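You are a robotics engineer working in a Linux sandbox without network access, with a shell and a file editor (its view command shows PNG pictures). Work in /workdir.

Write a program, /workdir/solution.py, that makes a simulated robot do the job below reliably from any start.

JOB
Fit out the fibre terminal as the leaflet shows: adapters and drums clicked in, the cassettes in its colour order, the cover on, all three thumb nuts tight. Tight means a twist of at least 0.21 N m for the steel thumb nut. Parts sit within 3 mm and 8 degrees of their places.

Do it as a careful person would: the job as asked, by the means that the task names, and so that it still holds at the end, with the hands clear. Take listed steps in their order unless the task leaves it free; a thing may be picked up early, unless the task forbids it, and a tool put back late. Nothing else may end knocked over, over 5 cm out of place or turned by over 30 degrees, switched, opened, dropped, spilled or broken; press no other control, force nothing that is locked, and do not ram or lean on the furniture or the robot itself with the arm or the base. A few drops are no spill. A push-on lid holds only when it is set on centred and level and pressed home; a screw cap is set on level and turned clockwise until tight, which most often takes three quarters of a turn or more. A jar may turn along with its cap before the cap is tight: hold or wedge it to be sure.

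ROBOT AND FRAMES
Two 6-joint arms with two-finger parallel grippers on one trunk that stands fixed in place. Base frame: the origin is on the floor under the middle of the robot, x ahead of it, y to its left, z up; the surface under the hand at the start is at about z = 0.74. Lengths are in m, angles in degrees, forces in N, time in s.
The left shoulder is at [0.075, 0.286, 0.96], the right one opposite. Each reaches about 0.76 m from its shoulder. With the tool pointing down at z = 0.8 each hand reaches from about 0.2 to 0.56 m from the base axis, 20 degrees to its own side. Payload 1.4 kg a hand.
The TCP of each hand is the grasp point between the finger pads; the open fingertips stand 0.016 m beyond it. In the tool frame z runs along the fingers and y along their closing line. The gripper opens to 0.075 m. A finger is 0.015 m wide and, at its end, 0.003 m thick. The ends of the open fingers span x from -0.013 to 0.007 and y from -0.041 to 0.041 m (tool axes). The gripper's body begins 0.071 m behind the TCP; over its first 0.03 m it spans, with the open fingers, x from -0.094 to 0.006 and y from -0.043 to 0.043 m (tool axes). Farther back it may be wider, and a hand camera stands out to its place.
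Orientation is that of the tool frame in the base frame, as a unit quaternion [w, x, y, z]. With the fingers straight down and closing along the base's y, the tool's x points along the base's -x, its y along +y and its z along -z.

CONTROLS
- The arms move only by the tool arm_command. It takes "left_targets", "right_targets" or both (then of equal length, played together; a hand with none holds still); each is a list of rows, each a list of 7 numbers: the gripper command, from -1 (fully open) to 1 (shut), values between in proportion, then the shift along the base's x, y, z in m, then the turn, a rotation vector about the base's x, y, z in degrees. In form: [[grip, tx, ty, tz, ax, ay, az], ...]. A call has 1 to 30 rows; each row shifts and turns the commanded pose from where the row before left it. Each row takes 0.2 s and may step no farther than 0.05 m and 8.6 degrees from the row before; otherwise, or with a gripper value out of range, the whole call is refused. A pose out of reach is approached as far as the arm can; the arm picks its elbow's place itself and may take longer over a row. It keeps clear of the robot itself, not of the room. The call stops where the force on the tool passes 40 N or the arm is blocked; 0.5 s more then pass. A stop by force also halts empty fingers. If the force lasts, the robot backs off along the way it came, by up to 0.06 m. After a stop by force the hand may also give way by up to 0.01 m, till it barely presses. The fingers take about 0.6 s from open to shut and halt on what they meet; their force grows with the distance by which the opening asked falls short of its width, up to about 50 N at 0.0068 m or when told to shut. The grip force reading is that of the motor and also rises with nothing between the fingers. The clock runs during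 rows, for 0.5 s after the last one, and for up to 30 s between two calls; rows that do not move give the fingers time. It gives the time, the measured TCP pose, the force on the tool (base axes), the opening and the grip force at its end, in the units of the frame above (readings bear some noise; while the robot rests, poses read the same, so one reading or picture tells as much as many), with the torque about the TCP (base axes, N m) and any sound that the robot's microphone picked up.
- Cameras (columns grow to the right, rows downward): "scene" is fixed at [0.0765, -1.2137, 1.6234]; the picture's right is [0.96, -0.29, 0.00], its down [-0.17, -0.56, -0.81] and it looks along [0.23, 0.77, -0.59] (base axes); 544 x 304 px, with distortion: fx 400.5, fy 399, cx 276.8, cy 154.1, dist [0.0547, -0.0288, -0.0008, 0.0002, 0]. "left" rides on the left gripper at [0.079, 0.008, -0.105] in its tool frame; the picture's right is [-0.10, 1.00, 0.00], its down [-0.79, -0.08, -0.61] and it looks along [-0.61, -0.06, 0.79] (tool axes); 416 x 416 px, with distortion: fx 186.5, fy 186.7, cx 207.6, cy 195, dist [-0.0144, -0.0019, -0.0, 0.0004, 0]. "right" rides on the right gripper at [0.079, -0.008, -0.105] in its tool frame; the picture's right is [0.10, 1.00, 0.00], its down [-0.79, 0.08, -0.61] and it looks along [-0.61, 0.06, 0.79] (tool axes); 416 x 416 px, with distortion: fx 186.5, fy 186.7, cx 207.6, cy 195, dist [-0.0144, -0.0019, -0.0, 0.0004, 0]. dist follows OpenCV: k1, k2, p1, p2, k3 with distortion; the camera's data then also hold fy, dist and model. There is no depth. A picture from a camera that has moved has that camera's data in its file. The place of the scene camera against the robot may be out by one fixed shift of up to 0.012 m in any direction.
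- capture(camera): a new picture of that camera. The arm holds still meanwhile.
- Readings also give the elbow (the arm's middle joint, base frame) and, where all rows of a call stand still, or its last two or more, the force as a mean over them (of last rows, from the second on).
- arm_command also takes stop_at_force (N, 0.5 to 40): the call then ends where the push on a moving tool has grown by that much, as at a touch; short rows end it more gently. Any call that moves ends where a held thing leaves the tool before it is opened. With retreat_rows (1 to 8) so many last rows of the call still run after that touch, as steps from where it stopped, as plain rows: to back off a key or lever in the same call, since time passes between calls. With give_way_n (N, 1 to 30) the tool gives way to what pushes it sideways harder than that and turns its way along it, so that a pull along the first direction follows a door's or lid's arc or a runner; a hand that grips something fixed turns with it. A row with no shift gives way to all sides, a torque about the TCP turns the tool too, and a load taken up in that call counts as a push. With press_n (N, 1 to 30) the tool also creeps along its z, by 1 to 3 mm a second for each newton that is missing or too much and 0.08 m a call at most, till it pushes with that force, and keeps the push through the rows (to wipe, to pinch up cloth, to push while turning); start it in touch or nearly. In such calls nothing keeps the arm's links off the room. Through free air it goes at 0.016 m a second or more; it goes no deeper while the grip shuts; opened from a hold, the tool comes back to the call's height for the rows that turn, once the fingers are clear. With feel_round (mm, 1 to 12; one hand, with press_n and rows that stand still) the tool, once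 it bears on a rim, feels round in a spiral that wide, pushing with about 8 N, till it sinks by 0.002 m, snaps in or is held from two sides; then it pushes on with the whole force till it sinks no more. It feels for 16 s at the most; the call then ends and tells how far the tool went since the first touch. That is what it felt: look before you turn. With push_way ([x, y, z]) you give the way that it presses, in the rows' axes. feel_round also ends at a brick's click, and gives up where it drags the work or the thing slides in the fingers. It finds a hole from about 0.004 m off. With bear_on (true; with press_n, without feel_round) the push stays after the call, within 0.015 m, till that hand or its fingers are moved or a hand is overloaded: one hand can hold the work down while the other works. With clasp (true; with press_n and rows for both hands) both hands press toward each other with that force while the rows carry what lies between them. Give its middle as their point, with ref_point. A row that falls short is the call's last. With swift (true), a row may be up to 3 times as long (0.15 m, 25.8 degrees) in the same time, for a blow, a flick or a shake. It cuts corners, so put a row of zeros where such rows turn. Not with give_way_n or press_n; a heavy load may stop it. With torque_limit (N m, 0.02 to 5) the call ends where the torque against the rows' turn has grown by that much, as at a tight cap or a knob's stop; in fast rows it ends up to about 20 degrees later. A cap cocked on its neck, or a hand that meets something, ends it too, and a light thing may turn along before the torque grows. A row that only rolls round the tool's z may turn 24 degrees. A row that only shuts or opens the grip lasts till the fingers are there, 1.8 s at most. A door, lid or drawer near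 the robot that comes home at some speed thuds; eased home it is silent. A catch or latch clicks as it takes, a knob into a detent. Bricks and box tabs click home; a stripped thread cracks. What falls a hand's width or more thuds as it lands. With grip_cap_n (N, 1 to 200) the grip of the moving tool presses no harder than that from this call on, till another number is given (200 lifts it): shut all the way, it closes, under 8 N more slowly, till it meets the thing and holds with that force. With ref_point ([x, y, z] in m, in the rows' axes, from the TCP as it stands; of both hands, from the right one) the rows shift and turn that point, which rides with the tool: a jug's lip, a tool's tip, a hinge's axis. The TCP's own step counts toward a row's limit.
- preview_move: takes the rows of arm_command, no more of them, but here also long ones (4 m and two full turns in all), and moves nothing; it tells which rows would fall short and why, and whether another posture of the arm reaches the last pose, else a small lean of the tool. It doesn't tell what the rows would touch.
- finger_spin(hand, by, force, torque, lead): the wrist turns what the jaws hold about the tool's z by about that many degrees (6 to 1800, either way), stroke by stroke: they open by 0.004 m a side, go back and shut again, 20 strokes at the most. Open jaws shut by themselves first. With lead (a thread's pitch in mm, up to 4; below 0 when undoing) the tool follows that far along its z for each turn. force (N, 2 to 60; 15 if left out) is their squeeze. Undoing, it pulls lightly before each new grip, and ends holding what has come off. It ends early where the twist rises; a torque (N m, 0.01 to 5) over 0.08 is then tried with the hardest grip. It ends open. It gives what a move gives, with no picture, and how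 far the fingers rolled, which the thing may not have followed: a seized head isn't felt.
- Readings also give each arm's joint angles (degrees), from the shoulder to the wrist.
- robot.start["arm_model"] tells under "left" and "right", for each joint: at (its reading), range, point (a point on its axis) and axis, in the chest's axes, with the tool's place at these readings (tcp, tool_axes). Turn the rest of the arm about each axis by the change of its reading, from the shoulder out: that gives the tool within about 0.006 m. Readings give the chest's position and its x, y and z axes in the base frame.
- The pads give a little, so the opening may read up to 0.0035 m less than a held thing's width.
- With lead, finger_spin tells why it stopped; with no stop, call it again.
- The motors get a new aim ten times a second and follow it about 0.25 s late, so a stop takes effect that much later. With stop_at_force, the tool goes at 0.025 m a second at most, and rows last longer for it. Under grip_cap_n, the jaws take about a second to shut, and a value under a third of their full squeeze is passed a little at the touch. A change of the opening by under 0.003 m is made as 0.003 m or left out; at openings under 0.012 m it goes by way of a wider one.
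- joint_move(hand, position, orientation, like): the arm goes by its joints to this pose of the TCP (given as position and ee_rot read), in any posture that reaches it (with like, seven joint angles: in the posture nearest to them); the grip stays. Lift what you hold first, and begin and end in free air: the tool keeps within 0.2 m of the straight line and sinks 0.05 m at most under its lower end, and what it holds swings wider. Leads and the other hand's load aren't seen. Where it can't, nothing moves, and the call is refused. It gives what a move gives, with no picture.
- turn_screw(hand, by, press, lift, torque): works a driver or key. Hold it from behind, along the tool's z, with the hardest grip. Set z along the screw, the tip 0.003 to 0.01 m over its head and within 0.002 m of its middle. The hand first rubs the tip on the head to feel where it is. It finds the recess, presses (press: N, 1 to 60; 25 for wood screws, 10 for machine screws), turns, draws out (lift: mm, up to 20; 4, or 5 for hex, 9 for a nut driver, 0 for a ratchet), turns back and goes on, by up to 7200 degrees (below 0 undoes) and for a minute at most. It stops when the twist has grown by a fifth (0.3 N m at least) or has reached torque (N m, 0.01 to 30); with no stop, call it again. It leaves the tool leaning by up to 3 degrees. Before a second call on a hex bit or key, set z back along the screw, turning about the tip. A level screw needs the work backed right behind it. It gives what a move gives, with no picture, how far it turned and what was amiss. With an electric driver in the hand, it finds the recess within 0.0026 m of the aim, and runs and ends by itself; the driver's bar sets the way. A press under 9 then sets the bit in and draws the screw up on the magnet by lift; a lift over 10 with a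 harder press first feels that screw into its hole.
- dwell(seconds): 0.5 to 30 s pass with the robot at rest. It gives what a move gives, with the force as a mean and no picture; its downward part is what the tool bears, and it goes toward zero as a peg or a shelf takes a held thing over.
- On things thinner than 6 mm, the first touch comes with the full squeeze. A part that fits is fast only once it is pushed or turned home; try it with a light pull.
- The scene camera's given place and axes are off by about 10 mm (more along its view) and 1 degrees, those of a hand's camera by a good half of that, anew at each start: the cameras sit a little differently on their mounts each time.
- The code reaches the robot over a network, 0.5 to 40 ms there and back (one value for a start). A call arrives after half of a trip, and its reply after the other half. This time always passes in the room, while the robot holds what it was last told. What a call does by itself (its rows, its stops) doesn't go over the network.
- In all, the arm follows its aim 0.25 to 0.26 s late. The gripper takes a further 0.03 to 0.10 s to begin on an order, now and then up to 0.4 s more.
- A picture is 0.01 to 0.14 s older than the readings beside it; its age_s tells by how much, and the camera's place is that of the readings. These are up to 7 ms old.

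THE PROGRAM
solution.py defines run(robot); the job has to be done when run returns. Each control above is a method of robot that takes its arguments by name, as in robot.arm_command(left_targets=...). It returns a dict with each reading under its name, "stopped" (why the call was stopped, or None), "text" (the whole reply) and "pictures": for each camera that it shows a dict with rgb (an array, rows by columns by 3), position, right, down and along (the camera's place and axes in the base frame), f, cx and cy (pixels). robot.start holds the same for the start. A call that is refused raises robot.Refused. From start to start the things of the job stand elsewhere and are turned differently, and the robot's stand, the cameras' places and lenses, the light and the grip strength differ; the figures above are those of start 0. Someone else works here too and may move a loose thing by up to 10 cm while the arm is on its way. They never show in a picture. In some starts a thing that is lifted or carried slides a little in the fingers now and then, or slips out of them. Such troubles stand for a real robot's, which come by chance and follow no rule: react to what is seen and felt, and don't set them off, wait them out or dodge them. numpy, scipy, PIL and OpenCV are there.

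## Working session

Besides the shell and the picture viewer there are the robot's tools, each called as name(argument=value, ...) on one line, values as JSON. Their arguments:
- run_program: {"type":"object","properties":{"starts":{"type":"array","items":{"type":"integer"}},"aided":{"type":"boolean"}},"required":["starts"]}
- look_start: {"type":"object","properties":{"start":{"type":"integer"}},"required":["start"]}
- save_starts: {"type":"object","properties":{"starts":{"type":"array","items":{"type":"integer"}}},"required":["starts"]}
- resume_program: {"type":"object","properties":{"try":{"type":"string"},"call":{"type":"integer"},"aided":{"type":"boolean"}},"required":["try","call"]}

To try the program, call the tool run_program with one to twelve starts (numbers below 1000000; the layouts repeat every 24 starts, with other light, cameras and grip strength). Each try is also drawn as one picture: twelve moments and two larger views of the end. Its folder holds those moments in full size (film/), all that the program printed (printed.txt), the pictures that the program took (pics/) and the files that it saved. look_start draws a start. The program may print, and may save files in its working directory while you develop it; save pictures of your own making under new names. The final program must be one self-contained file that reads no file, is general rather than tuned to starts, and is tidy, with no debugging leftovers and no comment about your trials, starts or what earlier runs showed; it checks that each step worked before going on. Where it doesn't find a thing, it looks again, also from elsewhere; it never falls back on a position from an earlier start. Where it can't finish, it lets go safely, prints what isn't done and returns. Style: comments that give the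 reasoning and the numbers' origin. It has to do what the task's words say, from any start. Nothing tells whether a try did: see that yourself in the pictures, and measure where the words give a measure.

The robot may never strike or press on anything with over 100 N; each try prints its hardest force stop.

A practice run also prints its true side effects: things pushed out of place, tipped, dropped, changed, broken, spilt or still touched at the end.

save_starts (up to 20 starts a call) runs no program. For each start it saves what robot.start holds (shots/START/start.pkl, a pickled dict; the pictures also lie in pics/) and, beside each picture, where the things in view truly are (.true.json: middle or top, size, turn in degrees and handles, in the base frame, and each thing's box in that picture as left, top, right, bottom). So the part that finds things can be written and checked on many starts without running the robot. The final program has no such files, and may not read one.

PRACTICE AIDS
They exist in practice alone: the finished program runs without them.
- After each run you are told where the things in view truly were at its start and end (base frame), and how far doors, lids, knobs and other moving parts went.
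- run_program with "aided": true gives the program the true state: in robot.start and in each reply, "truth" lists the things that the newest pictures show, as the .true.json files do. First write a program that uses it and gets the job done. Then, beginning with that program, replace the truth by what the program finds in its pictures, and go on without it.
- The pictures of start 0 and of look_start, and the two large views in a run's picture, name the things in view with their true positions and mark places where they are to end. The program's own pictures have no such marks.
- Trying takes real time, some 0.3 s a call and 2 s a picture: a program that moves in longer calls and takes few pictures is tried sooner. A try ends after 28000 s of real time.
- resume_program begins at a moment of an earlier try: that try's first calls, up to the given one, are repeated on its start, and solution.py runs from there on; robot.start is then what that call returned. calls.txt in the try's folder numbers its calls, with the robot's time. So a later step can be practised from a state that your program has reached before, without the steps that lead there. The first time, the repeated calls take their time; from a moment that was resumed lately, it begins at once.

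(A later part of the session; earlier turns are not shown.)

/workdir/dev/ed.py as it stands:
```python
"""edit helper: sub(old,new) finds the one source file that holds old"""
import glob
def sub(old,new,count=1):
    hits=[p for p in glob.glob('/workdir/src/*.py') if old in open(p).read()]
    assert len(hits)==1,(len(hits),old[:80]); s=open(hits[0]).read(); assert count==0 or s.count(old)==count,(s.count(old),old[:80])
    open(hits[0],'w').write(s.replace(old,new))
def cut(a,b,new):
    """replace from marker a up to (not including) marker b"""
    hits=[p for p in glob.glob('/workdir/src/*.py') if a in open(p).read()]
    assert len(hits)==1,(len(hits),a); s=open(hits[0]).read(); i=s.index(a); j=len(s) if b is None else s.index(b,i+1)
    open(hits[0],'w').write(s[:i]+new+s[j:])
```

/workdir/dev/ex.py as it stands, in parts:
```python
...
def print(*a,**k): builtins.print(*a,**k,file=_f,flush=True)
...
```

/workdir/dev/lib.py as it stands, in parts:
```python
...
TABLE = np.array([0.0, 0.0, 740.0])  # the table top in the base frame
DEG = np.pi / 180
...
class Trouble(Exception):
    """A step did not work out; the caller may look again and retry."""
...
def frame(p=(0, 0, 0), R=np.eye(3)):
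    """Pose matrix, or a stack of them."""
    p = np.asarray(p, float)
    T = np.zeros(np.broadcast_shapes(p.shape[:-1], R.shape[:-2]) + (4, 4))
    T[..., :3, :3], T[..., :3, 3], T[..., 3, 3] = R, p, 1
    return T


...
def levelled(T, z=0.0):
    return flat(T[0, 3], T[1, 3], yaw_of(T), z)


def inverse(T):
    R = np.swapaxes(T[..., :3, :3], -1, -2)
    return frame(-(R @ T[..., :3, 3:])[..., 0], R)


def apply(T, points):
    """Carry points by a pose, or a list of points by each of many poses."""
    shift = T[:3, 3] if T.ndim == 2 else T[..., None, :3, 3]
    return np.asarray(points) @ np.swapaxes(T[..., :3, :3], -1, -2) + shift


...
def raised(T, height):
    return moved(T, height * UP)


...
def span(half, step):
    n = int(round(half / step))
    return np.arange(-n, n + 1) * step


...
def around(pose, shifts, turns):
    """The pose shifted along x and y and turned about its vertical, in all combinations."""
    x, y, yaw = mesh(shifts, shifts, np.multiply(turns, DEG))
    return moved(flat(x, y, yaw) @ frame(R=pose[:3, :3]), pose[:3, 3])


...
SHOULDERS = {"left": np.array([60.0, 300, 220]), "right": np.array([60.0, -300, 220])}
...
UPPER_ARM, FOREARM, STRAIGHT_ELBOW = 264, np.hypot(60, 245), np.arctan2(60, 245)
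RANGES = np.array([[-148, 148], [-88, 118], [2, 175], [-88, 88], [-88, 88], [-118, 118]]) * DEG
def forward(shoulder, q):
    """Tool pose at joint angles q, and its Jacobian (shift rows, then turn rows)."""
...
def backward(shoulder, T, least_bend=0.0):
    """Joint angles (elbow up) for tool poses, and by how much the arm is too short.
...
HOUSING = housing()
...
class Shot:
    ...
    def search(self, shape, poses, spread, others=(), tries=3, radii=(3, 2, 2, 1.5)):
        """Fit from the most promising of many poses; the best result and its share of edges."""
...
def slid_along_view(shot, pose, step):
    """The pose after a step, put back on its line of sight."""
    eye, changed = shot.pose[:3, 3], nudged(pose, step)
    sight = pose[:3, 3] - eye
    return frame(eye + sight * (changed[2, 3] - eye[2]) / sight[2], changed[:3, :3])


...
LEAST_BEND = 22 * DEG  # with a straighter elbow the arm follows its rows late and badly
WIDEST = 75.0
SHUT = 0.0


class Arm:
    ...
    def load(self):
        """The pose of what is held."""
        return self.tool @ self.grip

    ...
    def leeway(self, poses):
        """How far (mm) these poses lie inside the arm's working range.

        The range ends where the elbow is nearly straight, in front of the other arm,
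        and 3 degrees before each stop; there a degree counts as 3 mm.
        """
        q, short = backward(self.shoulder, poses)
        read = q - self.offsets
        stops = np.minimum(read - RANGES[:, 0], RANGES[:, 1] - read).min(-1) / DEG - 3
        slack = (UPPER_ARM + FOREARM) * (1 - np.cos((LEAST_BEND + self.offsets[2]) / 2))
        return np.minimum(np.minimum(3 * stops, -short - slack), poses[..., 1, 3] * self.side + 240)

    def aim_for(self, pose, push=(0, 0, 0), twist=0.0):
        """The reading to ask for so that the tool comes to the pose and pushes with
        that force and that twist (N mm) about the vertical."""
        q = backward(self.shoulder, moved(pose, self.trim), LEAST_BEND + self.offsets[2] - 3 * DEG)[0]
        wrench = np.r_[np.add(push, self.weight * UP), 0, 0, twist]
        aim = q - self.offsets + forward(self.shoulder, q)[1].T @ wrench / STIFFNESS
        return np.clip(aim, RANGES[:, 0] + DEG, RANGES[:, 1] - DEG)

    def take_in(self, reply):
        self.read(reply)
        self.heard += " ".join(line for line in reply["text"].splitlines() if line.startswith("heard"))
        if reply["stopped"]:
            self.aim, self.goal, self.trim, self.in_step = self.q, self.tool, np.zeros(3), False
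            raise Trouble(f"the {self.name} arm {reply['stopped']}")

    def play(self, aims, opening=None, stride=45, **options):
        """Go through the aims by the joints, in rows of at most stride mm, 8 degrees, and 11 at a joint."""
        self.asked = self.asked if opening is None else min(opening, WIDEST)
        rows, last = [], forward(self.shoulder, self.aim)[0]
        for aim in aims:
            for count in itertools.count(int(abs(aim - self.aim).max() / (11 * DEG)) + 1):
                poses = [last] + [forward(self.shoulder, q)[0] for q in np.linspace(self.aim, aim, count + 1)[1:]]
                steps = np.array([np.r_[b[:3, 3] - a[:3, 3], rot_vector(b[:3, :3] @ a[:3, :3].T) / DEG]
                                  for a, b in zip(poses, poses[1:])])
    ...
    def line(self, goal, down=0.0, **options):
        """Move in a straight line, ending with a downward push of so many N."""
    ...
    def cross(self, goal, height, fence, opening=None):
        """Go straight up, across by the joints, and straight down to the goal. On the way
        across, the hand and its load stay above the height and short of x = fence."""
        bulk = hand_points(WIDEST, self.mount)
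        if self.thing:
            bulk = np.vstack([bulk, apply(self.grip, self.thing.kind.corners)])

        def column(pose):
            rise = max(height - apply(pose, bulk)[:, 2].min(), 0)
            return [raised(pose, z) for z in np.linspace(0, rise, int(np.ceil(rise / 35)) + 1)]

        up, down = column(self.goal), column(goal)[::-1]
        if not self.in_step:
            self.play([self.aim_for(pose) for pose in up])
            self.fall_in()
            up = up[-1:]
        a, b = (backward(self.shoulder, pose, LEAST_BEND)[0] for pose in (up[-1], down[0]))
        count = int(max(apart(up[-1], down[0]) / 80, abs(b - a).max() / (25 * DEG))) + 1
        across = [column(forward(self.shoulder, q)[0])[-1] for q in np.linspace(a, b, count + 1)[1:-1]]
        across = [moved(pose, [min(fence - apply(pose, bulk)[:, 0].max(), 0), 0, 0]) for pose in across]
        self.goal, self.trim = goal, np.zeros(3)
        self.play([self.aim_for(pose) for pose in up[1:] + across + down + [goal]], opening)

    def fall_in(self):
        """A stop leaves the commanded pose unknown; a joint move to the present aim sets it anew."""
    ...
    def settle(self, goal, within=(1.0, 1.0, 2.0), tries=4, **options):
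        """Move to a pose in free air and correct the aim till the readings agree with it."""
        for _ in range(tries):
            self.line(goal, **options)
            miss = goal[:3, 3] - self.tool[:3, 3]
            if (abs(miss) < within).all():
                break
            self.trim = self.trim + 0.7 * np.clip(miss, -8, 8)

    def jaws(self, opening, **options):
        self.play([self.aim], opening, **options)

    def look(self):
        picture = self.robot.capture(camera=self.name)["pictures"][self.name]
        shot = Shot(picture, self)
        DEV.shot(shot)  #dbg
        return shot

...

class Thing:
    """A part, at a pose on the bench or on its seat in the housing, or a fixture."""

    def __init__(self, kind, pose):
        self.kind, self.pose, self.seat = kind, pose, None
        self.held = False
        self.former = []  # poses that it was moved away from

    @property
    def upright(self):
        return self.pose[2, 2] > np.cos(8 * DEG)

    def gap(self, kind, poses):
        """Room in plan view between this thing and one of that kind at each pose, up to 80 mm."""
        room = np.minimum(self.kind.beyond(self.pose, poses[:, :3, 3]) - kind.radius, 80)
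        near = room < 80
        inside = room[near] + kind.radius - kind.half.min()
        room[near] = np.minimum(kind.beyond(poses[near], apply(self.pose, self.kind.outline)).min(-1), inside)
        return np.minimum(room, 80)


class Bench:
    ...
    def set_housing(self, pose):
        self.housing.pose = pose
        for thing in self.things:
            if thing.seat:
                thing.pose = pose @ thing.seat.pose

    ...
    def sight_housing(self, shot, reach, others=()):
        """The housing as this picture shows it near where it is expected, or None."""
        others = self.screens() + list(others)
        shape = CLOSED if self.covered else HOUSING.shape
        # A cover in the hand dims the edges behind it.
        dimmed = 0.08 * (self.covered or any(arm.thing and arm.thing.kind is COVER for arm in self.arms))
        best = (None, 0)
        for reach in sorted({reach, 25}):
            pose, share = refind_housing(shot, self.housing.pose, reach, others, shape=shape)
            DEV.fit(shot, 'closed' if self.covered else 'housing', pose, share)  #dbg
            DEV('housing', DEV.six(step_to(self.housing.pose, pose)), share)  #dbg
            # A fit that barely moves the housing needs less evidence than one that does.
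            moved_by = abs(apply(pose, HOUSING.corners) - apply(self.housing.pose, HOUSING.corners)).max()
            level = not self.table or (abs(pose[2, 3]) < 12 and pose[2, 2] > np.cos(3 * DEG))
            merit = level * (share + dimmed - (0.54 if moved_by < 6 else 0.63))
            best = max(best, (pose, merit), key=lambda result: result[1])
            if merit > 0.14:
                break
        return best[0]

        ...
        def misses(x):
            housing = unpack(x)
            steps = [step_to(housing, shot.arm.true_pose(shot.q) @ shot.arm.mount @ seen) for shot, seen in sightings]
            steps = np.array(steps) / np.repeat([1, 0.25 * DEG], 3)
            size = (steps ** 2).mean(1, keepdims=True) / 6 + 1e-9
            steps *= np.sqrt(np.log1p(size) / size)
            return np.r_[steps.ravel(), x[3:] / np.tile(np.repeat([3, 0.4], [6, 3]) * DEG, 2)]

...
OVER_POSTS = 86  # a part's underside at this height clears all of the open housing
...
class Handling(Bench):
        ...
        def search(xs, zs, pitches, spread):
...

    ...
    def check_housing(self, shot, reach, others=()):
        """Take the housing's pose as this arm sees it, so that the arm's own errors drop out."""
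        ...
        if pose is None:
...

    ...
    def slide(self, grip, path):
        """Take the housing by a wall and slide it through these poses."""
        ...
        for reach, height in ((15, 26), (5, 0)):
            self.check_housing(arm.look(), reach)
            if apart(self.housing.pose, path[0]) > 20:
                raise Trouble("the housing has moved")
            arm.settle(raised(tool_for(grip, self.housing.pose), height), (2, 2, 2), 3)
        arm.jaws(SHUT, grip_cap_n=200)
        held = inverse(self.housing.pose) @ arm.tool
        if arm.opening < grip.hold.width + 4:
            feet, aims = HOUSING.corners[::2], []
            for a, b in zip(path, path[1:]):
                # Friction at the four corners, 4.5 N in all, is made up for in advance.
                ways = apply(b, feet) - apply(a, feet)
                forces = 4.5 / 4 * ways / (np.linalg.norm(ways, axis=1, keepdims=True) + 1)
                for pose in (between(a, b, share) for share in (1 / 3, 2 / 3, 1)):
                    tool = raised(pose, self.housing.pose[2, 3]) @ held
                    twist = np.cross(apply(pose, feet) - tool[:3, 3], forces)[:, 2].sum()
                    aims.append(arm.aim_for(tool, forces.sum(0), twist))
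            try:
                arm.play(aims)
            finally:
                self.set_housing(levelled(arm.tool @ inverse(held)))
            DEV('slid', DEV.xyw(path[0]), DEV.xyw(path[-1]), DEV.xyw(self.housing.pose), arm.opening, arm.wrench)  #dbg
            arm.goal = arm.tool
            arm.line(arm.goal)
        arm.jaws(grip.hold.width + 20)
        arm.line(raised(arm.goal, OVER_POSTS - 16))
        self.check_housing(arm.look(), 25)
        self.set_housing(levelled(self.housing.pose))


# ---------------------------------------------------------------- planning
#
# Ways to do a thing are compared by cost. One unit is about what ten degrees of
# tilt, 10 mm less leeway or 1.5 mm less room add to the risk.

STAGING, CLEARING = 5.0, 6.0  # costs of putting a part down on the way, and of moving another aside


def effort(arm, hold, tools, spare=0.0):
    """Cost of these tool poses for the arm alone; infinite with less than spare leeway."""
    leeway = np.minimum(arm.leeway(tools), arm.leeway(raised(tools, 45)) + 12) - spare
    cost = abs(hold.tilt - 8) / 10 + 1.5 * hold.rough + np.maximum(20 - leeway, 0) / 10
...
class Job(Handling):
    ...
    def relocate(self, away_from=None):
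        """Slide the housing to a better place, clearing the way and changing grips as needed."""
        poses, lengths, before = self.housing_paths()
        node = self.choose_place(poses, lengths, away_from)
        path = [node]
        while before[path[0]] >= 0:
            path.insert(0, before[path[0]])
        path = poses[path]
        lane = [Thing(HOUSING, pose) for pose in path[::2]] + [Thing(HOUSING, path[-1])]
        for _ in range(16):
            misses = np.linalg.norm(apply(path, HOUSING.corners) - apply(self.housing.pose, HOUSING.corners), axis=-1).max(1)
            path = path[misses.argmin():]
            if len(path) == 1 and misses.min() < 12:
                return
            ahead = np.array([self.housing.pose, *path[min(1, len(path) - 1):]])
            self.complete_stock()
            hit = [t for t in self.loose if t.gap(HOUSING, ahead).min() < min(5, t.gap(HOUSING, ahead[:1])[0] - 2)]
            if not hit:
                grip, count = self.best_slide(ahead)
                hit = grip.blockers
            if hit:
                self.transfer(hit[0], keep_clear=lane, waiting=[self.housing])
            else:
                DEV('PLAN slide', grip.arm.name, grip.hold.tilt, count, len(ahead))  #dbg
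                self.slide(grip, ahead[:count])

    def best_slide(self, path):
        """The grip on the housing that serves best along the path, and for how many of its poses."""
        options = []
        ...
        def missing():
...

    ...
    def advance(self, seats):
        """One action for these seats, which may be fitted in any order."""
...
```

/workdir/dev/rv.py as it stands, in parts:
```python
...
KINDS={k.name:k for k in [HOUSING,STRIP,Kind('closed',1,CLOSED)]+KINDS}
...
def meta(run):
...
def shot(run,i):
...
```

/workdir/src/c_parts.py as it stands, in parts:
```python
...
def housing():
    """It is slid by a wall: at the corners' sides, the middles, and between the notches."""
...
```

```bash
cd /workdir/runs; grep -h -E "NUT|height|total|stroke" 013_start1{20,28,39,25,38,37}/log.txt | cut -c1-150 | head -70; echo; grep -E "PLAN|TROUBLE|slid" 013_start130/log.txt | cut -c1-170 | head -40; tail -5 013_start135/calls.txt | cut -c1-200
```

```text
[291s p62] stroke [210.   0.] 105.0 8
[291s p62] NUT right cover nut cap 14 tilt 8
[298s p62] total 112.5
[298s p63] height [-0.1 -0.5  5.   0.5  0.9 -0. ] 0.84
[316s p63] total 330.0
[334s p63] total 547.5
[334s p64] height [-0.   0.   3.8 -0.3  1.2  0. ] 0.84
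[352s p64] total 765.0
[352s p65] height [-0.  -0.6  2.6  1.1  1.4 -0. ] 0.84
[306s p66] stroke [225.  15.] 120.0 8
[306s p66] NUT right cover nut cap 8 tilt 8
[314s p66] total 112.5
[314s p67] height [-0.  -0.   1.4  0.7 -0.5 -0. ] 0.37
[334s p67] total 330.0
[334s p68] height [ 0.  -0.1  3.5  0.8 -0.1 -0. ] 0.26
[443s p85] stroke [180. -30.] 75.0 8
[443s p85] NUT left cover nut cap 14 tilt 8
[451s p85] total 112.5
[451s p86] height [-0.  -0.5  8.5  1.7 -0.7 -0. ] 0.52
[466s p94] stroke [120. -90.] 15.0 0
[466s p94] NUT stack nut cap 22 tilt 0
[495s p94] spin at [-1.8 -1.3 -0.8] -106.4 lag -121.5 w [  339.   -224.3    23.7 39000.2] m 0.03 27.0 ['fingers rolled: 103.0', 'strokes: 5', 'stopped
[495s p95] height [-0.   0.   5.5  0.9 -0.5  0. ] 0.86
[529s p95] spin at [-3.1 -9.1 -6.7] -107.4 lag -122.5 w [  345.4  -235.6    19.5 41147.1] m 0.05 24.5 ['fingers rolled: 3.0', 'strokes: 3', 'stopped: 
[529s p96] height [-0.  -0.1  5.6  0.7 -0.1 -0. ] 0.8
[553s p96] spin at [ 0.5 -9.9 -4.9] -107.0 lag -122.1 w [  350.1  -239.5    20.6 41714.6] m 0.11 16.0 ['fingers rolled: 1.0', 'strokes: 1', 'stopped: 
[553s p97] height [-0.1 -0.1  5.5  0.1 -0.1  0. ] 0.67
[576s p97] spin at [  7.9 -12.4  -2. ] -108.2 lag -123.3 w [  330.4  -230.2    22.7 41016. ] m 0.0 0.0 ['fingers rolled: 1.0', 'strokes: 1', 'stopped:
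[576s p98] height [ 0.3  0.4  6.9 -2.6  1.9 -0. ] 0.73
[546s p103] stroke [225.  15.] 120.0 8
[546s p103] NUT stack nut cap 8 tilt 8
[554s p103] total 112.5
[554s p104] height [-0.   0.   5.7 -0.3  0.9  0. ] 0.89
[240s p50] stroke [180. -30.] 75.0 16
[240s p50] NUT right cover nut cap 8 tilt 16
[249s p50] total 112.5
[249s p51] height [-0.  -0.4  6.1  1.2  0.4  0. ] 0.88
[320s p66] stroke [180.  30.] 105.0 16
[320s p66] NUT left cover nut cap 14 tilt 16
[327s p66] total 82.5
[327s p67] height [ 0.2 -0.   5.8  0.2  0.4 -0. ] 0.84
[340s p67] total 187.5
[340s p68] height [ 0.3 -0.   5.4 -0.2  0.1 -0. ] 0.82

[90s p27] PLAN place [557  12 -84   0   0] -> [493 -68 -74   0   0] 668.47 all 7000
[90s p27] PLAN stage green adapter right 8 [390  63 -92   6  28] -> [ 520 -275    0    0    0] 1.43
[143s p32] PLAN stage capsule right 8 [363   5   0   0   0] -> [ 345 -250    0    0    0] 0.64
[164s p37] PLAN stage thumb nut right 8 [375 -98   0   0   0] -> [ 345 -400    0    0    0] 0.78
[183s p42] PLAN slide right 16 7 7
[196s p44] slid [557  12 -84   0   0] [493 -68 -74   0   0] [479 -70 -71   0   0] 3.2 [ -2.1   0.3  -3.1 302.  180.7  49.7]
[199s p45] PLAN slide right 16 2 2
[208s p47] slid [481 -69 -72   0   0] [493 -68 -74   0   0] [499 -70 -75   0   0] 3.2 [   5.6    2.3   -1.4 -528.2  595.4   52.8]
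[210s p48] PLAN place [496 -70 -75   0   0] -> [528 -10 -85   0   0] 104.87  1394
[210s p48] PLAN slide right 16 4 4
[221s p50] slid [496 -70 -75   0   0] [528 -10 -85   0   0] [518   1 -82   0   0] 3.2 [  12.3    6.7   -2.5 -821.  2867.3  344.7]
[224s p51] PLAN slide left 16 2 2
[240s p53] slid [517  -2 -82   0   0] [528 -10 -85   0   0] [529 -18 -86   0   0] 3.2 [  -0.5    1.7   -0.4 -923.7 -818.3  -56. ]
[243s p54] PLAN place [528 -18 -86   0   0] -> [480 -78 -76   0   0] 220.82 all 7000
[243s p54] PLAN stage grommet right 8 [ 375 -169   57    0    0] -> [ 345 -175  112    0    0] 0.8
[271s p59] PLAN slide right 16 5 5
[282s p61] slid [528 -18 -86   0   0] [480 -78 -76   0   0] [468 -81 -75   0   0] 3.2 [ -1.3  -0.   -2.8 234.6 417.7 249.7]
[285s p62] PLAN slide right 16 2 2
[298s p64] slid [472 -82 -75   0   0] [480 -78 -76   0   0] [487 -79 -77   0   0] 3.2 [   9.1    4.2   -1.6 -640.3 1544.7 -153.6]
[301s p65] PLAN place [483 -82 -77   0   0] -> [531 -22 -87   0   0] 107.43  1402
[301s p65] PLAN slide right 0 5 5
[316s p67] slid [483 -82 -77   0   0] [531 -22 -87   0   0] [521 -11 -84   0   0] 3.2 [  10.7    7.4   -2.2 -992.5 2372.9 -420.8]
[319s p68] PLAN slide left 0 2 2
[333s p70] slid [522 -15 -84   0   0] [531 -22 -87   0   0] [531 -31 -89   0   0] 3.2 [  -1.2    1.3   -0.4 -811.3 -926.6 -117.3]
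[336s p71] PLAN slide right 16 2 2
[351s p73] slid [526 -30 -90   0   0] [531 -22 -87   0   0] [523 -17 -85   0   0] 3.2 [  13.9    5.9   -2.5 -878.  3014.6  127.2]
[354s p74] PLAN slide left 16 2 2
[368s p76] slid [523 -19 -85   0   0] [531 -22 -87   0   0] [534 -27 -88   0   0] 3.2 [   8.4   -4.5   -0.2  900.3 1406.9 -266.7]
[371s p77] PLAN place [532 -25 -89   0   0] -> [468 -65 -79   0   0] 122.31 all 7000
[371s p77] PLAN slide right 16 5 5
[390s p79] slid [532 -25 -89   0   0] [468 -65 -79   0   0] [458 -64 -78   0   0] 3.2 [  -0.7    0.6   -4.1 -113.5  431.9   99.6]
[393s p80] PLAN place [461 -63 -78   0   0] -> [541  -3 -78   0   0] 163.42  1406
[393s p80] PLAN slide right 16 8 8
[405s p82] slid [461 -63 -78   0   0] [541  -3 -78   0   0] [531   9 -75   0   0] 3.2 [  11.2    7.1   -1.8 -961.9 2486.   419.9]
[408s p83] PLAN slide left 16 2 2
[422s p85] slid [530   8 -75   0   0] [541  -3 -78   0   0] [540 -12 -79   0   0] 3.2 [   3.1   -1.3   -0.7 -201.1  104.3  -90.7]
[425s p86] PLAN place [538 -11 -79   0   0] -> [474 -71 -69   0   0] 126.07 all 7000
[425s p86] PLAN slide right 16 6 6
[445s p88] slid [538 -11 -79   0   0] [474 -71 -69   0   0] [465 -71 -67   0   0] 3.2 [   3.4    1.1   -3.9 -277.2 1511.2  215.9]
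[447s p89] PLAN slide left 16 2 2
408 524.3 s arm_command
409 525.0 s arm_command
410 526.2 s arm_command
411 527.3 s arm_command
412 528.2 s arm_command
```

```bash
cd /workdir/dev; export OMP_NUM_THREADS=1 OPENBLAS_NUM_THREADS=1; cat > e1.py <<'EOF'
from ed import *
# ---- keep-out
sub('''WIDEST = 75.0
SHUT = 0.0
''','''MOST_BEND = 143 * DEG  # beyond it the wrist meets the arm's own base
WIDEST = 75.0
SHUT = 0.0
# The robot stops short of its own beam, a box with this far corner. Spheres (x, y, z in
# tool axes, radius) give the poses that preview_move refuses for that, to within 10 mm.
BEAM = np.array([145, 412, 103])
SPHERES = np.array([(91, 0, -121, 33), (-45, 0, -150, 68), (-11, 25, -31, 57), (-11, -25, -31, 57),
                    (-79, 50, -53, 34), (-79, -50, -53, 34)])
''')
cut('''        The range ends where the elbow is nearly straight''','''    def aim_for''','''        The range ends where the elbow is nearly straight or sharply bent, at the beam, in
        front of the other arm, and 3 degrees before each stop; there a degree counts as 3 mm.
        """
        q, short = backward(self.shoulder, poses)
        read = q - self.offsets
        stops = np.minimum(read - RANGES[:, 0], RANGES[:, 1] - read).min(-1) - 3 * DEG
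        stops = np.minimum(stops, MOST_BEND - read[..., 2])
        slack = (UPPER_ARM + FOREARM) * (1 - np.cos((LEAST_BEND + self.offsets[2]) / 2))
        centres = apply(poses, SPHERES[:, :3])
        centres[..., 1] = abs(centres[..., 1])
        beam = (np.linalg.norm(np.maximum(centres - BEAM, 0), axis=-1) - SPHERES[:, 3]).min(-1) - 10
        return np.min([3 * stops / DEG, -short - slack, beam, poses[..., 1, 3] * self.side + 240], 0)

''')
sub('''        if reply["stopped"]:
            self.aim, self.goal, self.trim, self.in_step = self.q, self.tool, np.zeros(3), False
            raise Trouble(f"the {self.name} arm {reply['stopped']}")
''','''        if reply["stopped"]:
            self.fall_out(reply["stopped"])

    def fall_out(self, why):
        self.aim, self.goal, self.trim, self.in_step = self.q, self.tool, np.zeros(3), False
        raise Trouble(f"the {self.name} arm: {why}")

    def check_arrival(self, within):
        """Rows that the robot cuts short are not reported, so the pose is checked."""
        if np.linalg.norm((self.goal - self.tool)[:3, 3]) > within:
            self.fall_out("it did not get to its place")
''')
sub('''        self.play([self.aim_for(pose) for pose in up[1:] + across + down + [goal]], opening)
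''','''        self.play([self.aim_for(pose) for pose in up[1:] + across + down + [goal]], opening)
        self.check_arrival(30)
''')
sub('''            self.trim = self.trim + 0.7 * np.clip(miss, -8, 8)
''','''            self.trim = self.trim + 0.7 * np.clip(miss, -8, 8)
        self.check_arrival(14)
''')
# ---- slide
cut('''            feet, aims = HOUSING.corners[::2], []''','''        arm.jaws(grip.hold.width + 20)
        arm.line(raised(arm.goal, OVER_POSTS - 16))''','''            goal = path[-1]
            try:
                self.drag(arm, held, path)
                # The housing trails the soft arm, so the aim is set beyond by what is still missing.
                for _ in range(2):
                    now = levelled(arm.tool @ inverse(held))
                    DEV('slid', DEV.xyw(path[0]), DEV.xyw(path[-1]), DEV.xyw(now), arm.opening, arm.wrench)  #dbg
                    further = goal @ inverse(now) @ path[-1]
                    if 6 < misplaced(now, path[-1]) < 30 and arm.leeway(further @ held) > -5:
                        self.drag(arm, held, [goal, further])
                        goal = further
            finally:
                self.set_housing(levelled(arm.tool @ inverse(held)))
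            arm.goal = arm.tool
            arm.line(arm.goal)
''')
sub('''        self.check_housing(arm.look(), 25)
        self.set_housing(levelled(self.housing.pose))
''','''        self.check_housing(arm.look(), 25)
        self.set_housing(levelled(self.housing.pose))

    def drag(self, arm, held, path):
        """Friction at the housing's four corners, 4.5 N in all, is in part made up for in advance."""
        feet, aims = HOUSING.corners[::2], []
        for a, b in zip(path, path[1:]):
            ways = apply(b, feet) - apply(a, feet)
            forces = 2.5 / 4 * ways / (np.linalg.norm(ways, axis=1, keepdims=True) + 1)
            for pose in (between(a, b, share) for share in (1 / 3, 2 / 3, 1)):
                tool = raised(pose, self.housing.pose[2, 3]) @ held
                twist = np.cross(apply(pose, feet) - tool[:3, 3], forces)[:, 2].sum()
                aims.append(arm.aim_for(tool, forces.sum(0), twist))
        arm.play(aims)
''')
sub('''class Thing:
''','''def misplaced(A, B):
    """How far the housing's corners lie apart at two poses, or at one and each of many."""
    return np.linalg.norm(apply(A, HOUSING.corners) - apply(B, HOUSING.corners), axis=-1).max(-1)


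class Thing:
''')
sub('''            moved_by = abs(apply(pose, HOUSING.corners) - apply(self.housing.pose, HOUSING.corners)).max()
''','''            moved_by = misplaced(pose, self.housing.pose)
''')
sub('(0.54 if moved_by < 6 else 0.63)','(0.54 if moved_by < 7 else 0.63)')
sub('''            misses = np.linalg.norm(apply(path, HOUSING.corners) - apply(self.housing.pose, HOUSING.corners), axis=-1).max(1)
            path = path[misses.argmin():]
            if len(path) == 1 and misses.min() < 12:
                return
''','''            path = path[misplaced(path, self.housing.pose).argmin():]
''')
sub('''                self.slide(grip, ahead[:count])
''','''                self.slide(grip, ahead[:count])
                if count == len(ahead):
                    return
''')
EOF
python e1.py; cd ..; ./build; cd dev; python rv.py 013_start138 60 013_start125 51 013_start126 59 71 k=3 crop=420 n=4; grep -h -B2 -A3 "refind" ../runs/013_start126/log.txt | grep -E "refind|TROUBLE|stock" | cut -c1-160 | head -20; cat cm.py
```

```text
[155s p34] refind blue cassette [-0.2  0.2  0.   0.   0.   0.3] 0.88
[160s p35] refind blue cassette [-2.  -0.5  0.   0.   0.  -0.1] 0.83
[185s p41] refind orange cassette [ -7.7   6.5  -0.    0.    0.  -20.2] 0.48
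[190s p42] refind orange cassette [-11.6   4.7   0.    0.    0.   -2.6] 0.32
[190s p42] TROUBLE the orange cassette is not where it was
[193s p43] stock orange cassette 0.68 0.89 [641 193   0   0   0]
[195s p44] refind orange cassette [1.  0.1 0.  0.  0.  0.2] 0.84
[200s p45] refind orange cassette [-1.5 -1.4  0.   0.   0.   0. ] 0.57
[208s p47] TROUBLE the housing is not where it was
[217s p49] refind orange cassette [-2.3  0.4  0.   0.   0.   0. ] 0.73
[227s p51] refind orange cassette [ 0.8  0.3  0.   0.   0.  -0.1] 0.85
[232s p52] refind orange cassette [-0.5 -0.5  0.   0.   0.   0. ] 0.65
[264s p59] refind green cassette [ 7.3 26.5  0.   0.   0.   5.2] 0.02
[264s p59] TROUBLE the green cassette is not where it was
[274s p61] stock green cassette 0.52 0.4 [788 355 -80   0   0]
[280s p62] refind green cassette [ 2.9  5.2  0.   0.   0.  -0.2] 0.48
[296s p63] stock green cassette 0.55 0.4 [705 436 -75   0   0]
[302s p64] refind green cassette [-13.6  26.6   0.    0.    0.    0. ] -0.27
[302s p64] TROUBLE the green cassette is not where it was
[313s p66] stock green cassette 0.66 0.65 [704 434 -75   0   0]
from rv import *
COL=dict(green=(0,200,0),blue=(0,0,255),yellow=(255,255,0),orange=(255,128,0),brown=(120,60,0),black=(0,0,0),pale=(255,255,255),table=(150,190,200))
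def cmap(run,i):
    tc=np.log([160.,183,190])
    for k in range(max(0,i-6),i+1):
        s=shot(run,k); s.arm.table_colour=tc; s.colours; tc=s.arm.table_colour
    m=np.full(s.rgb.shape,128,'u1')
    for n,col in COL.items(): m[s.colours[n]]=col
    print(i,np.exp(tc)-10); return s,m
if __name__=='__main__':
    ims=[]
    for a in sys.argv[1:]:
        if '_' in a: run=a
        else: s,m=cmap(run,int(a)); ims+=[view(s,1,440),m]
    save('a',grid(ims,4))
```

View /workdir/dev/v/a.png

```text
The path /workdir/dev/v/a.png does not exist. Please provide a valid path.
```

```bash
cd /workdir/dev; export OMP_NUM_THREADS=1 OPENBLAS_NUM_THREADS=1; grep -n "def save" -A3 u.py; python cm.py 013_start138 60 013_start125 51 013_start126 41 47 59 64; ls /workdir/v | head
```

```text
4:def save(n,im): cv2.imwrite(f'/workdir/v/{n}.png',np.ascontiguousarray(im[...,::-1]) if im.ndim==3 else im)
5-def grid(ims,n):
6-    h=max(i.shape[0] for i in ims); w=max(i.shape[1] for i in ims)
7-    ims=[np.pad(i,((0,h-i.shape[0]),(0,w-i.shape[1]),(0,0))) for i in ims]
60 [122.9 145.2 145.3]
51 [144.9 175.9 184. ]
41 [100.9 120.1 121.4]
47 [103.4 120.9 121.1]
59 [107.8 125.4 124.7]
64 [107.8 128.2 129.7]
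a.png
b.png
c.png
```

View /workdir/v/a.png

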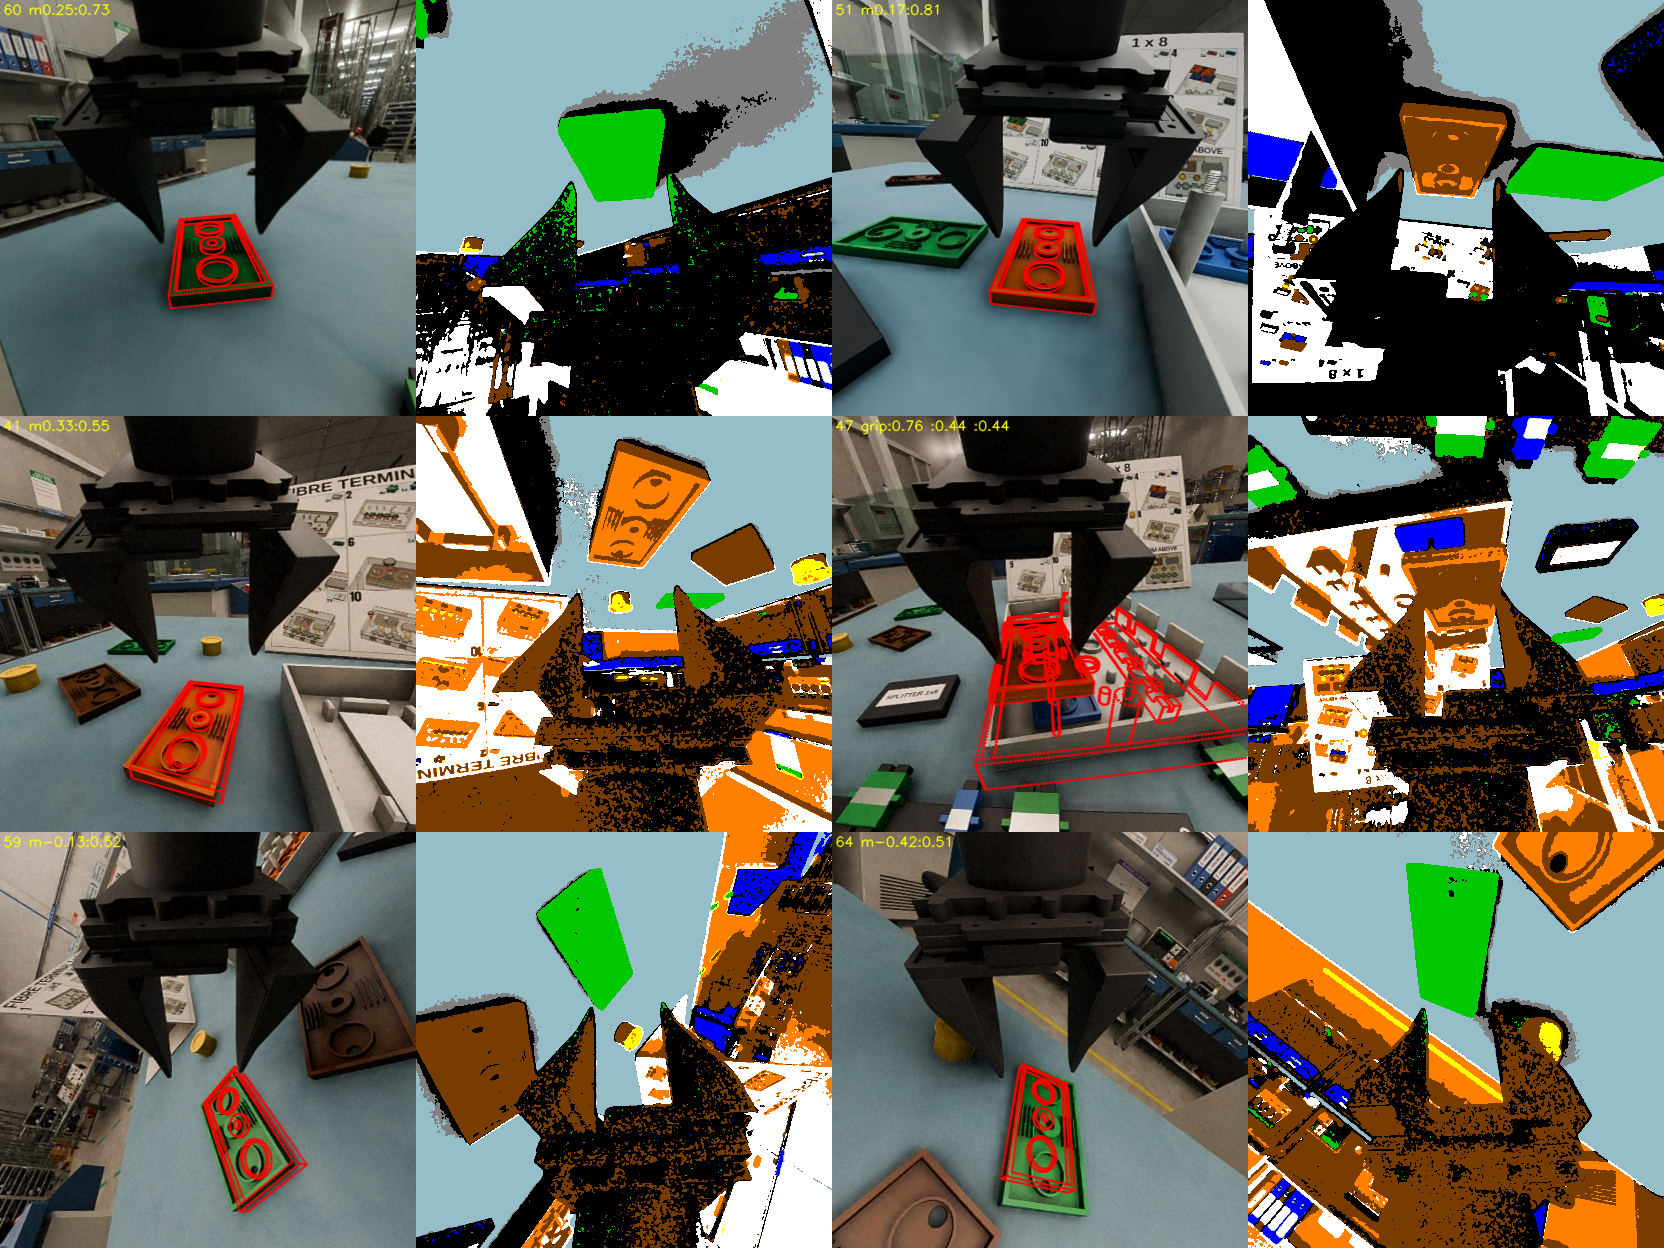

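```bash
cd /workdir/dev; export OMP_NUM_THREADS=1 OPENBLAS_NUM_THREADS=1; cat > t41.py <<'EOF'
from rv import *; import re
for run in sorted(os.path.basename(p) for p in glob.glob('/workdir/runs/013_start*')):
    L=open(f'/workdir/runs/{run}/log.txt').read().splitlines(); out=[]
    for l in L:
        m=re.match(r'\[\d+s p(\d+)\] refind (\w+ cassette)',l)
        if m:
            s=shot(run,int(m[1])); k=KINDS[m[2]]; P=[f for f in s.fits if f[0]==m[2]][0][1]; P0=levelled(P); best=(0,0,0)
            for z in (-12,-6,0,6,12,18):
                g=slid_along_view(s,P,np.r_[0,0,z-P[2,3],0,0,0]); f,sh=s.search(k.shape,around(g,span(9,1.5),span(8,2)),np.array([50,50,6,.02,.02,1]),tries=2)
                best=max(best,(sh,f[2,3],np.degrees(np.arccos(f[2,2]))))
            out.append(f'p{m[1]}{s.arm.name[0]} r{np.hypot(*(P[:2,3]-s.arm.shoulder[:2])):.0f} z{best[1]:.1f} t{best[2]:.1f} s{best[0]:.2f}')
        m=re.search(r'took (\w+ cassette) error (\S+)',l)
        if m: out.append(f'TOUCH {m[2]}')
    if out: print(run,' | '.join(out))
EOF
python t41.py; grep fit_arms ../runs/013_start126/log.txt | tail -1
```

```text
013_start125 p31l r467 z-2.8 t0.2 s0.70 | p32l r466 z-3.4 t1.1 s0.73 | TOUCH -1.17 | p35l r500 z-0.4 t0.6 s0.73 | p36r r558 z1.7 t0.6 s0.80 | p37r r557 z1.0 t0.3 s0.81 | TOUCH 1.81 | p43l r551 z-1.1 t0.6 s0.81 | p45l r518 z-1.0 t0.9 s0.80 | p46l r518 z-2.6 t0.5 s0.78 | TOUCH -1.43 | p49l r522 z0.3 t0.6 s0.69 | p50r r581 z1.2 t0.1 s0.79 | p51r r581 z1.5 t0.1 s0.81 | p53r r582 z1.1 t0.1 s0.78 | p54r r582 z2.5 t0.4 s0.81 | TOUCH 1.71 | p61l r483 z-1.5 t0.8 s0.75 | p62l r483 z-2.2 t0.2 s0.74 | TOUCH -1.32 | p65l r488 z-1.4 t0.2 s0.71 | p66r r575 z1.6 t0.4 s0.75 | p67r r575 z1.8 t0.7 s0.83 | p69r r575 z1.5 t0.4 s0.77 | p70r r575 z1.2 t0.6 s0.80 | TOUCH 2.02 | p76l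 r668 z-2.1 t0.5 s0.65 | p78l r538 z-3.8 t0.5 s0.68 | p79l r539 z-3.8 t0.1 s0.73 | TOUCH -1.91 | p82l r478 z0.1 t0.2 s0.67 | p83r r538 z1.6 t0.3 s0.82 | p84r r538 z1.8 t0.3 s0.80 | TOUCH 1.46 | p88r r415 z1.1 t0.9 s0.81 | p89r r415 z0.5 t1.0 s0.79 | p90r r415 z0.4 t0.9 s0.82 | TOUCH 0.9
013_start126 p34l r358 z-2.0 t0.3 s0.83 | p35l r359 z-2.9 t0.6 s0.78 | TOUCH -1.54 | p41l r601 z0.2 t0.4 s0.82 | p42l r590 z-1.7 t0.3 s0.81 | p44l r593 z-0.8 t0.4 s0.82 | p45l r593 z-1.3 t0.2 s0.80 | TOUCH -0.04 | p49l r452 z-1.7 t0.5 s0.76 | p51l r452 z-0.4 t2.0 s0.80 | p52l r452 z-1.8 t0.4 s0.77 | TOUCH -1.69 | p59l r723 z-1.1 t0.7 s0.80 | p62l r735 z-2.4 t1.5 s0.81 | p64l r686 z18.8 t3.1 s0.85 | p67l r661 z-1.7 t0.8 s0.86 | p69l r609 z0.4 t0.4 s0.71 | p71l r601 z8.1 t1.2 s0.77 | p73l r605 z11.9 t1.4 s0.79
013_start131 p34l r508 z-2.6 t0.3 s0.73 | p35l r508 z-2.8 t0.9 s0.77 | TOUCH -1.91 | p42l r708 z-2.8 t1.2 s0.77 | p44l r578 z-2.6 t0.5 s0.76 | p45l r578 z-2.2 t0.6 s0.73 | TOUCH -1.95 | p51l r510 z-1.4 t0.4 s0.81 | p52l r510 z-2.3 t0.7 s0.80 | TOUCH -1.38 | p59l r694 z-2.5 t0.7 s0.73 | p61l r565 z-2.5 t0.9 s0.71 | p62l r565 z-2.2 t0.6 s0.76 | TOUCH -0.29 | p65l r498 z-8.9 t2.8 s0.68 | p66l r495 z-2.3 t0.5 s0.73 | p67l r500 z1.3 t0.9 s0.69 | p68l r497 z-2.7 t0.8 s0.74 | p69l r500 z-6.6 t2.1 s0.74 | p70l r497 z-2.0 t0.6 s0.75 | p71l r501 z2.2 t0.6 s0.67 | p72l r499 z-2.6 t0.6 s0.73 | p73l r500 z-1.3 t0.4 s0.68 | p74l r499 z-2.7 t0.4 s0.74 | p75l r500 z-7.0 t2.3 s0.68 | p76l r498 z-2.7 t0.3 s0.73 | p77l r500 z-0.8 t0.5 s0.69 | p78l r498 z-2.3 t0.4 s0.76 | p79l r500 z-1.5 t0.4 s0.67 | p80l r499 z-2.4 t0.6 s0.73 | p81l r500 z-6.5 t2.2 s0.69 | p82l r497 z-2.9 t0.4 s0.72 | p83l r500 z-7.1 t2.4 s0.73 | p84l r499 z-1.8 t0.6 s0.76 | p85l r500 z-6.5 t2.1 s0.73 | p86l r498 z-2.2 t0.7 s0.74 | p87l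 r495 z-1.3 t0.4 s0.64 | p88l r498 z-2.1 t0.5 s0.73 | p89l r500 z-6.8 t2.2 s0.73 | p90l r499 z-2.3 t0.7 s0.76
013_start138 p40l r408 z-3.0 t0.5 s0.77 | p41l r406 z-14.0 t0.2 s0.19 | p45l r422 z-3.1 t0.6 s0.79 | p46l r422 z-3.0 t0.5 s0.74 | TOUCH -1.74 | p52l r524 z-1.7 t0.4 s0.82 | p53l r523 z-2.9 t0.7 s0.76 | TOUCH -2.02 | p59l r261 z-1.7 t0.8 s0.77 | p60l r261 z-1.6 t0.7 s0.73 | p64l r261 z-1.4 t0.8 s0.79 | p65l r261 z-1.8 t0.6 s0.74 | p69l r261 z-1.4 t0.7 s0.75 | p70l r261 z-1.6 t0.7 s0.74 | p74l r261 z-1.4 t0.8 s0.78 | p75l r261 z-1.7 t0.7 s0.74 | p76l r262 z-1.6 t0.8 s0.78 | p77l r262 z-1.6 t0.6 s0.73 | TOUCH -0.61 | p83l r596 z-2.0 t0.4 s0.76 | p87l r477 z-3.1 t0.4 s0.76 | p88l r475 z-3.4 t0.5 s0.77 | TOUCH -2.91
013_start139 p28l r480 z-1.7 t0.5 s0.78 | p29l r479 z-1.6 t0.8 s0.78 | TOUCH -0.58 | p36l r551 z-1.8 t0.5 s0.84 | p38l r454 z-0.7 t0.5 s0.83 | p39l r453 z-1.7 t0.1 s0.81 | TOUCH -1.39 | p42l r463 z0.3 t0.6 s0.84 | p43l r537 z-0.8 t0.5 s0.81 | p45l r477 z-2.8 t0.4 s0.83 | p46l r476 z-1.7 t0.2 s0.77 | TOUCH -1.59 | p52l r463 z-1.4 t0.5 s0.79 | p53l r463 z-1.4 t0.3 s0.78 | TOUCH -0.8 | p59l r713 z-0.9 t0.3 s0.78 | p60l r710 z-1.8 t0.1 s0.79 | TOUCH -0.07 | p63l r563 z-1.6 t0.3 s0.89 | p64l r563 z-0.3 t0.6 s0.83 | p65l r563 z-2.6 t0.5 s0.81 | TOUCH -0.59 | p69l r485 z-0.3 t0.7 s0.82 | p70l r485 z-1.3 t0.5 s0.81 | p71l r485 z-1.5 t0.5 s0.77 | TOUCH -0.95
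013_start141 p49l r422 z-2.5 t0.8 s0.74 | p50l r426 z17.4 t0.2 s0.09 | p54l r510 z-2.1 t0.8 s0.74 | p55l r510 z-2.7 t0.2 s0.68 | TOUCH -1.18 | p61l r618 z-0.9 t0.9 s0.71 | p65l r507 z-1.7 t0.1 s0.71 | p66l r508 z-2.4 t0.4 s0.69 | TOUCH -0.87 | p70l r478 z-1.7 t0.7 s0.71 | p71l r477 z-2.2 t0.8 s0.73 | p72l r478 z-3.1 t0.6 s0.69 | TOUCH -1.0 | p76l r477 z-2.0 t0.5 s0.70 | p77l r477 z-2.2 t0.7 s0.74 | p78l r477 z-2.8 t0.2 s0.72 | TOUCH -1.12 | p84l r486 z-3.0 t0.4 s0.72 | p85l r487 z-3.0 t0.1 s0.68 | TOUCH -1.21 | p91l r640 z-1.6 t0.6 s0.59 | p92l r641 z-2.2 t0.1 s0.68 | p96l r513 z-2.3 t1.1 s0.65 | p97l r513 z-2.6 t1.1 s0.64 | TOUCH -1.19 | p101l r472 z-1.5 t0.2 s0.62 | p102l r472 z-2.1 t0.3 s0.62 | p103l r472 z-2.3 t0.4 s0.66 | TOUCH -0.99
[63s p15] fit_arms 16 [583.1 -13.4] [-94.   -3.1   0.   -0.5  -5.3   0.3  -1.7  -0.2  -0.6   0.1  -3.2   0.1   0.6   1.6   1.   -2.7   0.5  -0.5  -0.2] rms [1.1 0.7 0.7 0.5 1.  0.8 0.7 0.8 0.4 0.7 0.7 0.4 0.5 1.1 0.8 1. ]
```

```bash
cd /workdir/dev; export OMP_NUM_THREADS=1 OPENBLAS_NUM_THREADS=1; ls ../runs/013_start126/pics | head -5; cat > t42.py <<'EOF'
from rv import *; import json
for run in ['013_start126','013_start131','013_start125']:
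    M,F=meta(run); rel={}; out=[]
    for i,(m,f) in enumerate(zip(M,F)):
        j=json.load(open(f[:-4]+'.json')); R=np.transpose([j[k] for k in('right','down','along')]); C=frame(np.array(j['position'])*1e3-TABLE,R)
        B=inverse(forward(SHOULDERS[m['arm']],m['q'])[0])@C; rel.setdefault(m['arm'],B); d=np.linalg.norm((B-rel[m['arm']])[:3,3])
        if d>0.8: out.append(f'p{i}:{d:.1f}')
    print(run,len(M),' '.join(out))
print(j)
EOF
python t42.py; grep -n "" ../runs/013_start126/calls.txt | awk '$2>296 && $2<304'
```

```text
000_left.json
000_left.png
000_right.json
000_right.png
000_scene.json
013_start126 75 p9:2.9 p10:3.0 p11:3.4 p12:2.1 p13:1.6 p14:2.5 p15:2.1 p16:1.4 p17:0.9 p18:2.4 p19:2.3 p34:0.9 p36:0.8 p38:0.9 p39:1.0 p49:0.8 p53:0.9 p55:0.8
013_start131 91 p2:0.9 p3:0.9 p4:0.8 p9:1.8 p10:2.2 p11:1.8 p12:0.8 p13:2.4 p14:3.2 p15:2.8 p18:1.7 p19:1.4 p30:2.7 p34:0.8 p42:0.8 p64:0.9
013_start125 106 p1:0.8 p9:1.3 p12:1.7 p13:1.8 p14:2.0 p15:2.3 p18:1.1 p19:1.1 p33:0.9 p39:2.0 p40:2.3 p41:2.2 p42:1.9 p53:1.1 p56:2.2 p57:2.2 p58:2.1 p59:1.2 p60:2.0 p64:1.0 p66:1.6 p67:1.3 p69:1.3 p70:1.9 p71:1.4 p72:2.2 p73:2.4 p74:2.5 p75:2.3 p86:2.1 p92:2.1 p93:1.9 p94:2.1 p95:2.0 p101:0.8 p103:0.8 p104:1.7 p105:2.1
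{'position': [0.5009, -0.192, 0.9365], 'right': [-0.9769, 0.2133, -0.0156], 'down': [0.134, 0.6672, 0.7327], 'along': [0.1668, 0.7137, -0.6803], 'f': 186.5, 'cx': 207.6, 'cy': 195.0, 'fy': 186.7, 'dist': [-0.0144, -0.0019, -0.0, 0.0004, 0], 'model': 'radial', 'age_s': 0.101}
186:186 301.8 s arm_command
187:187 301.8 s capture
```

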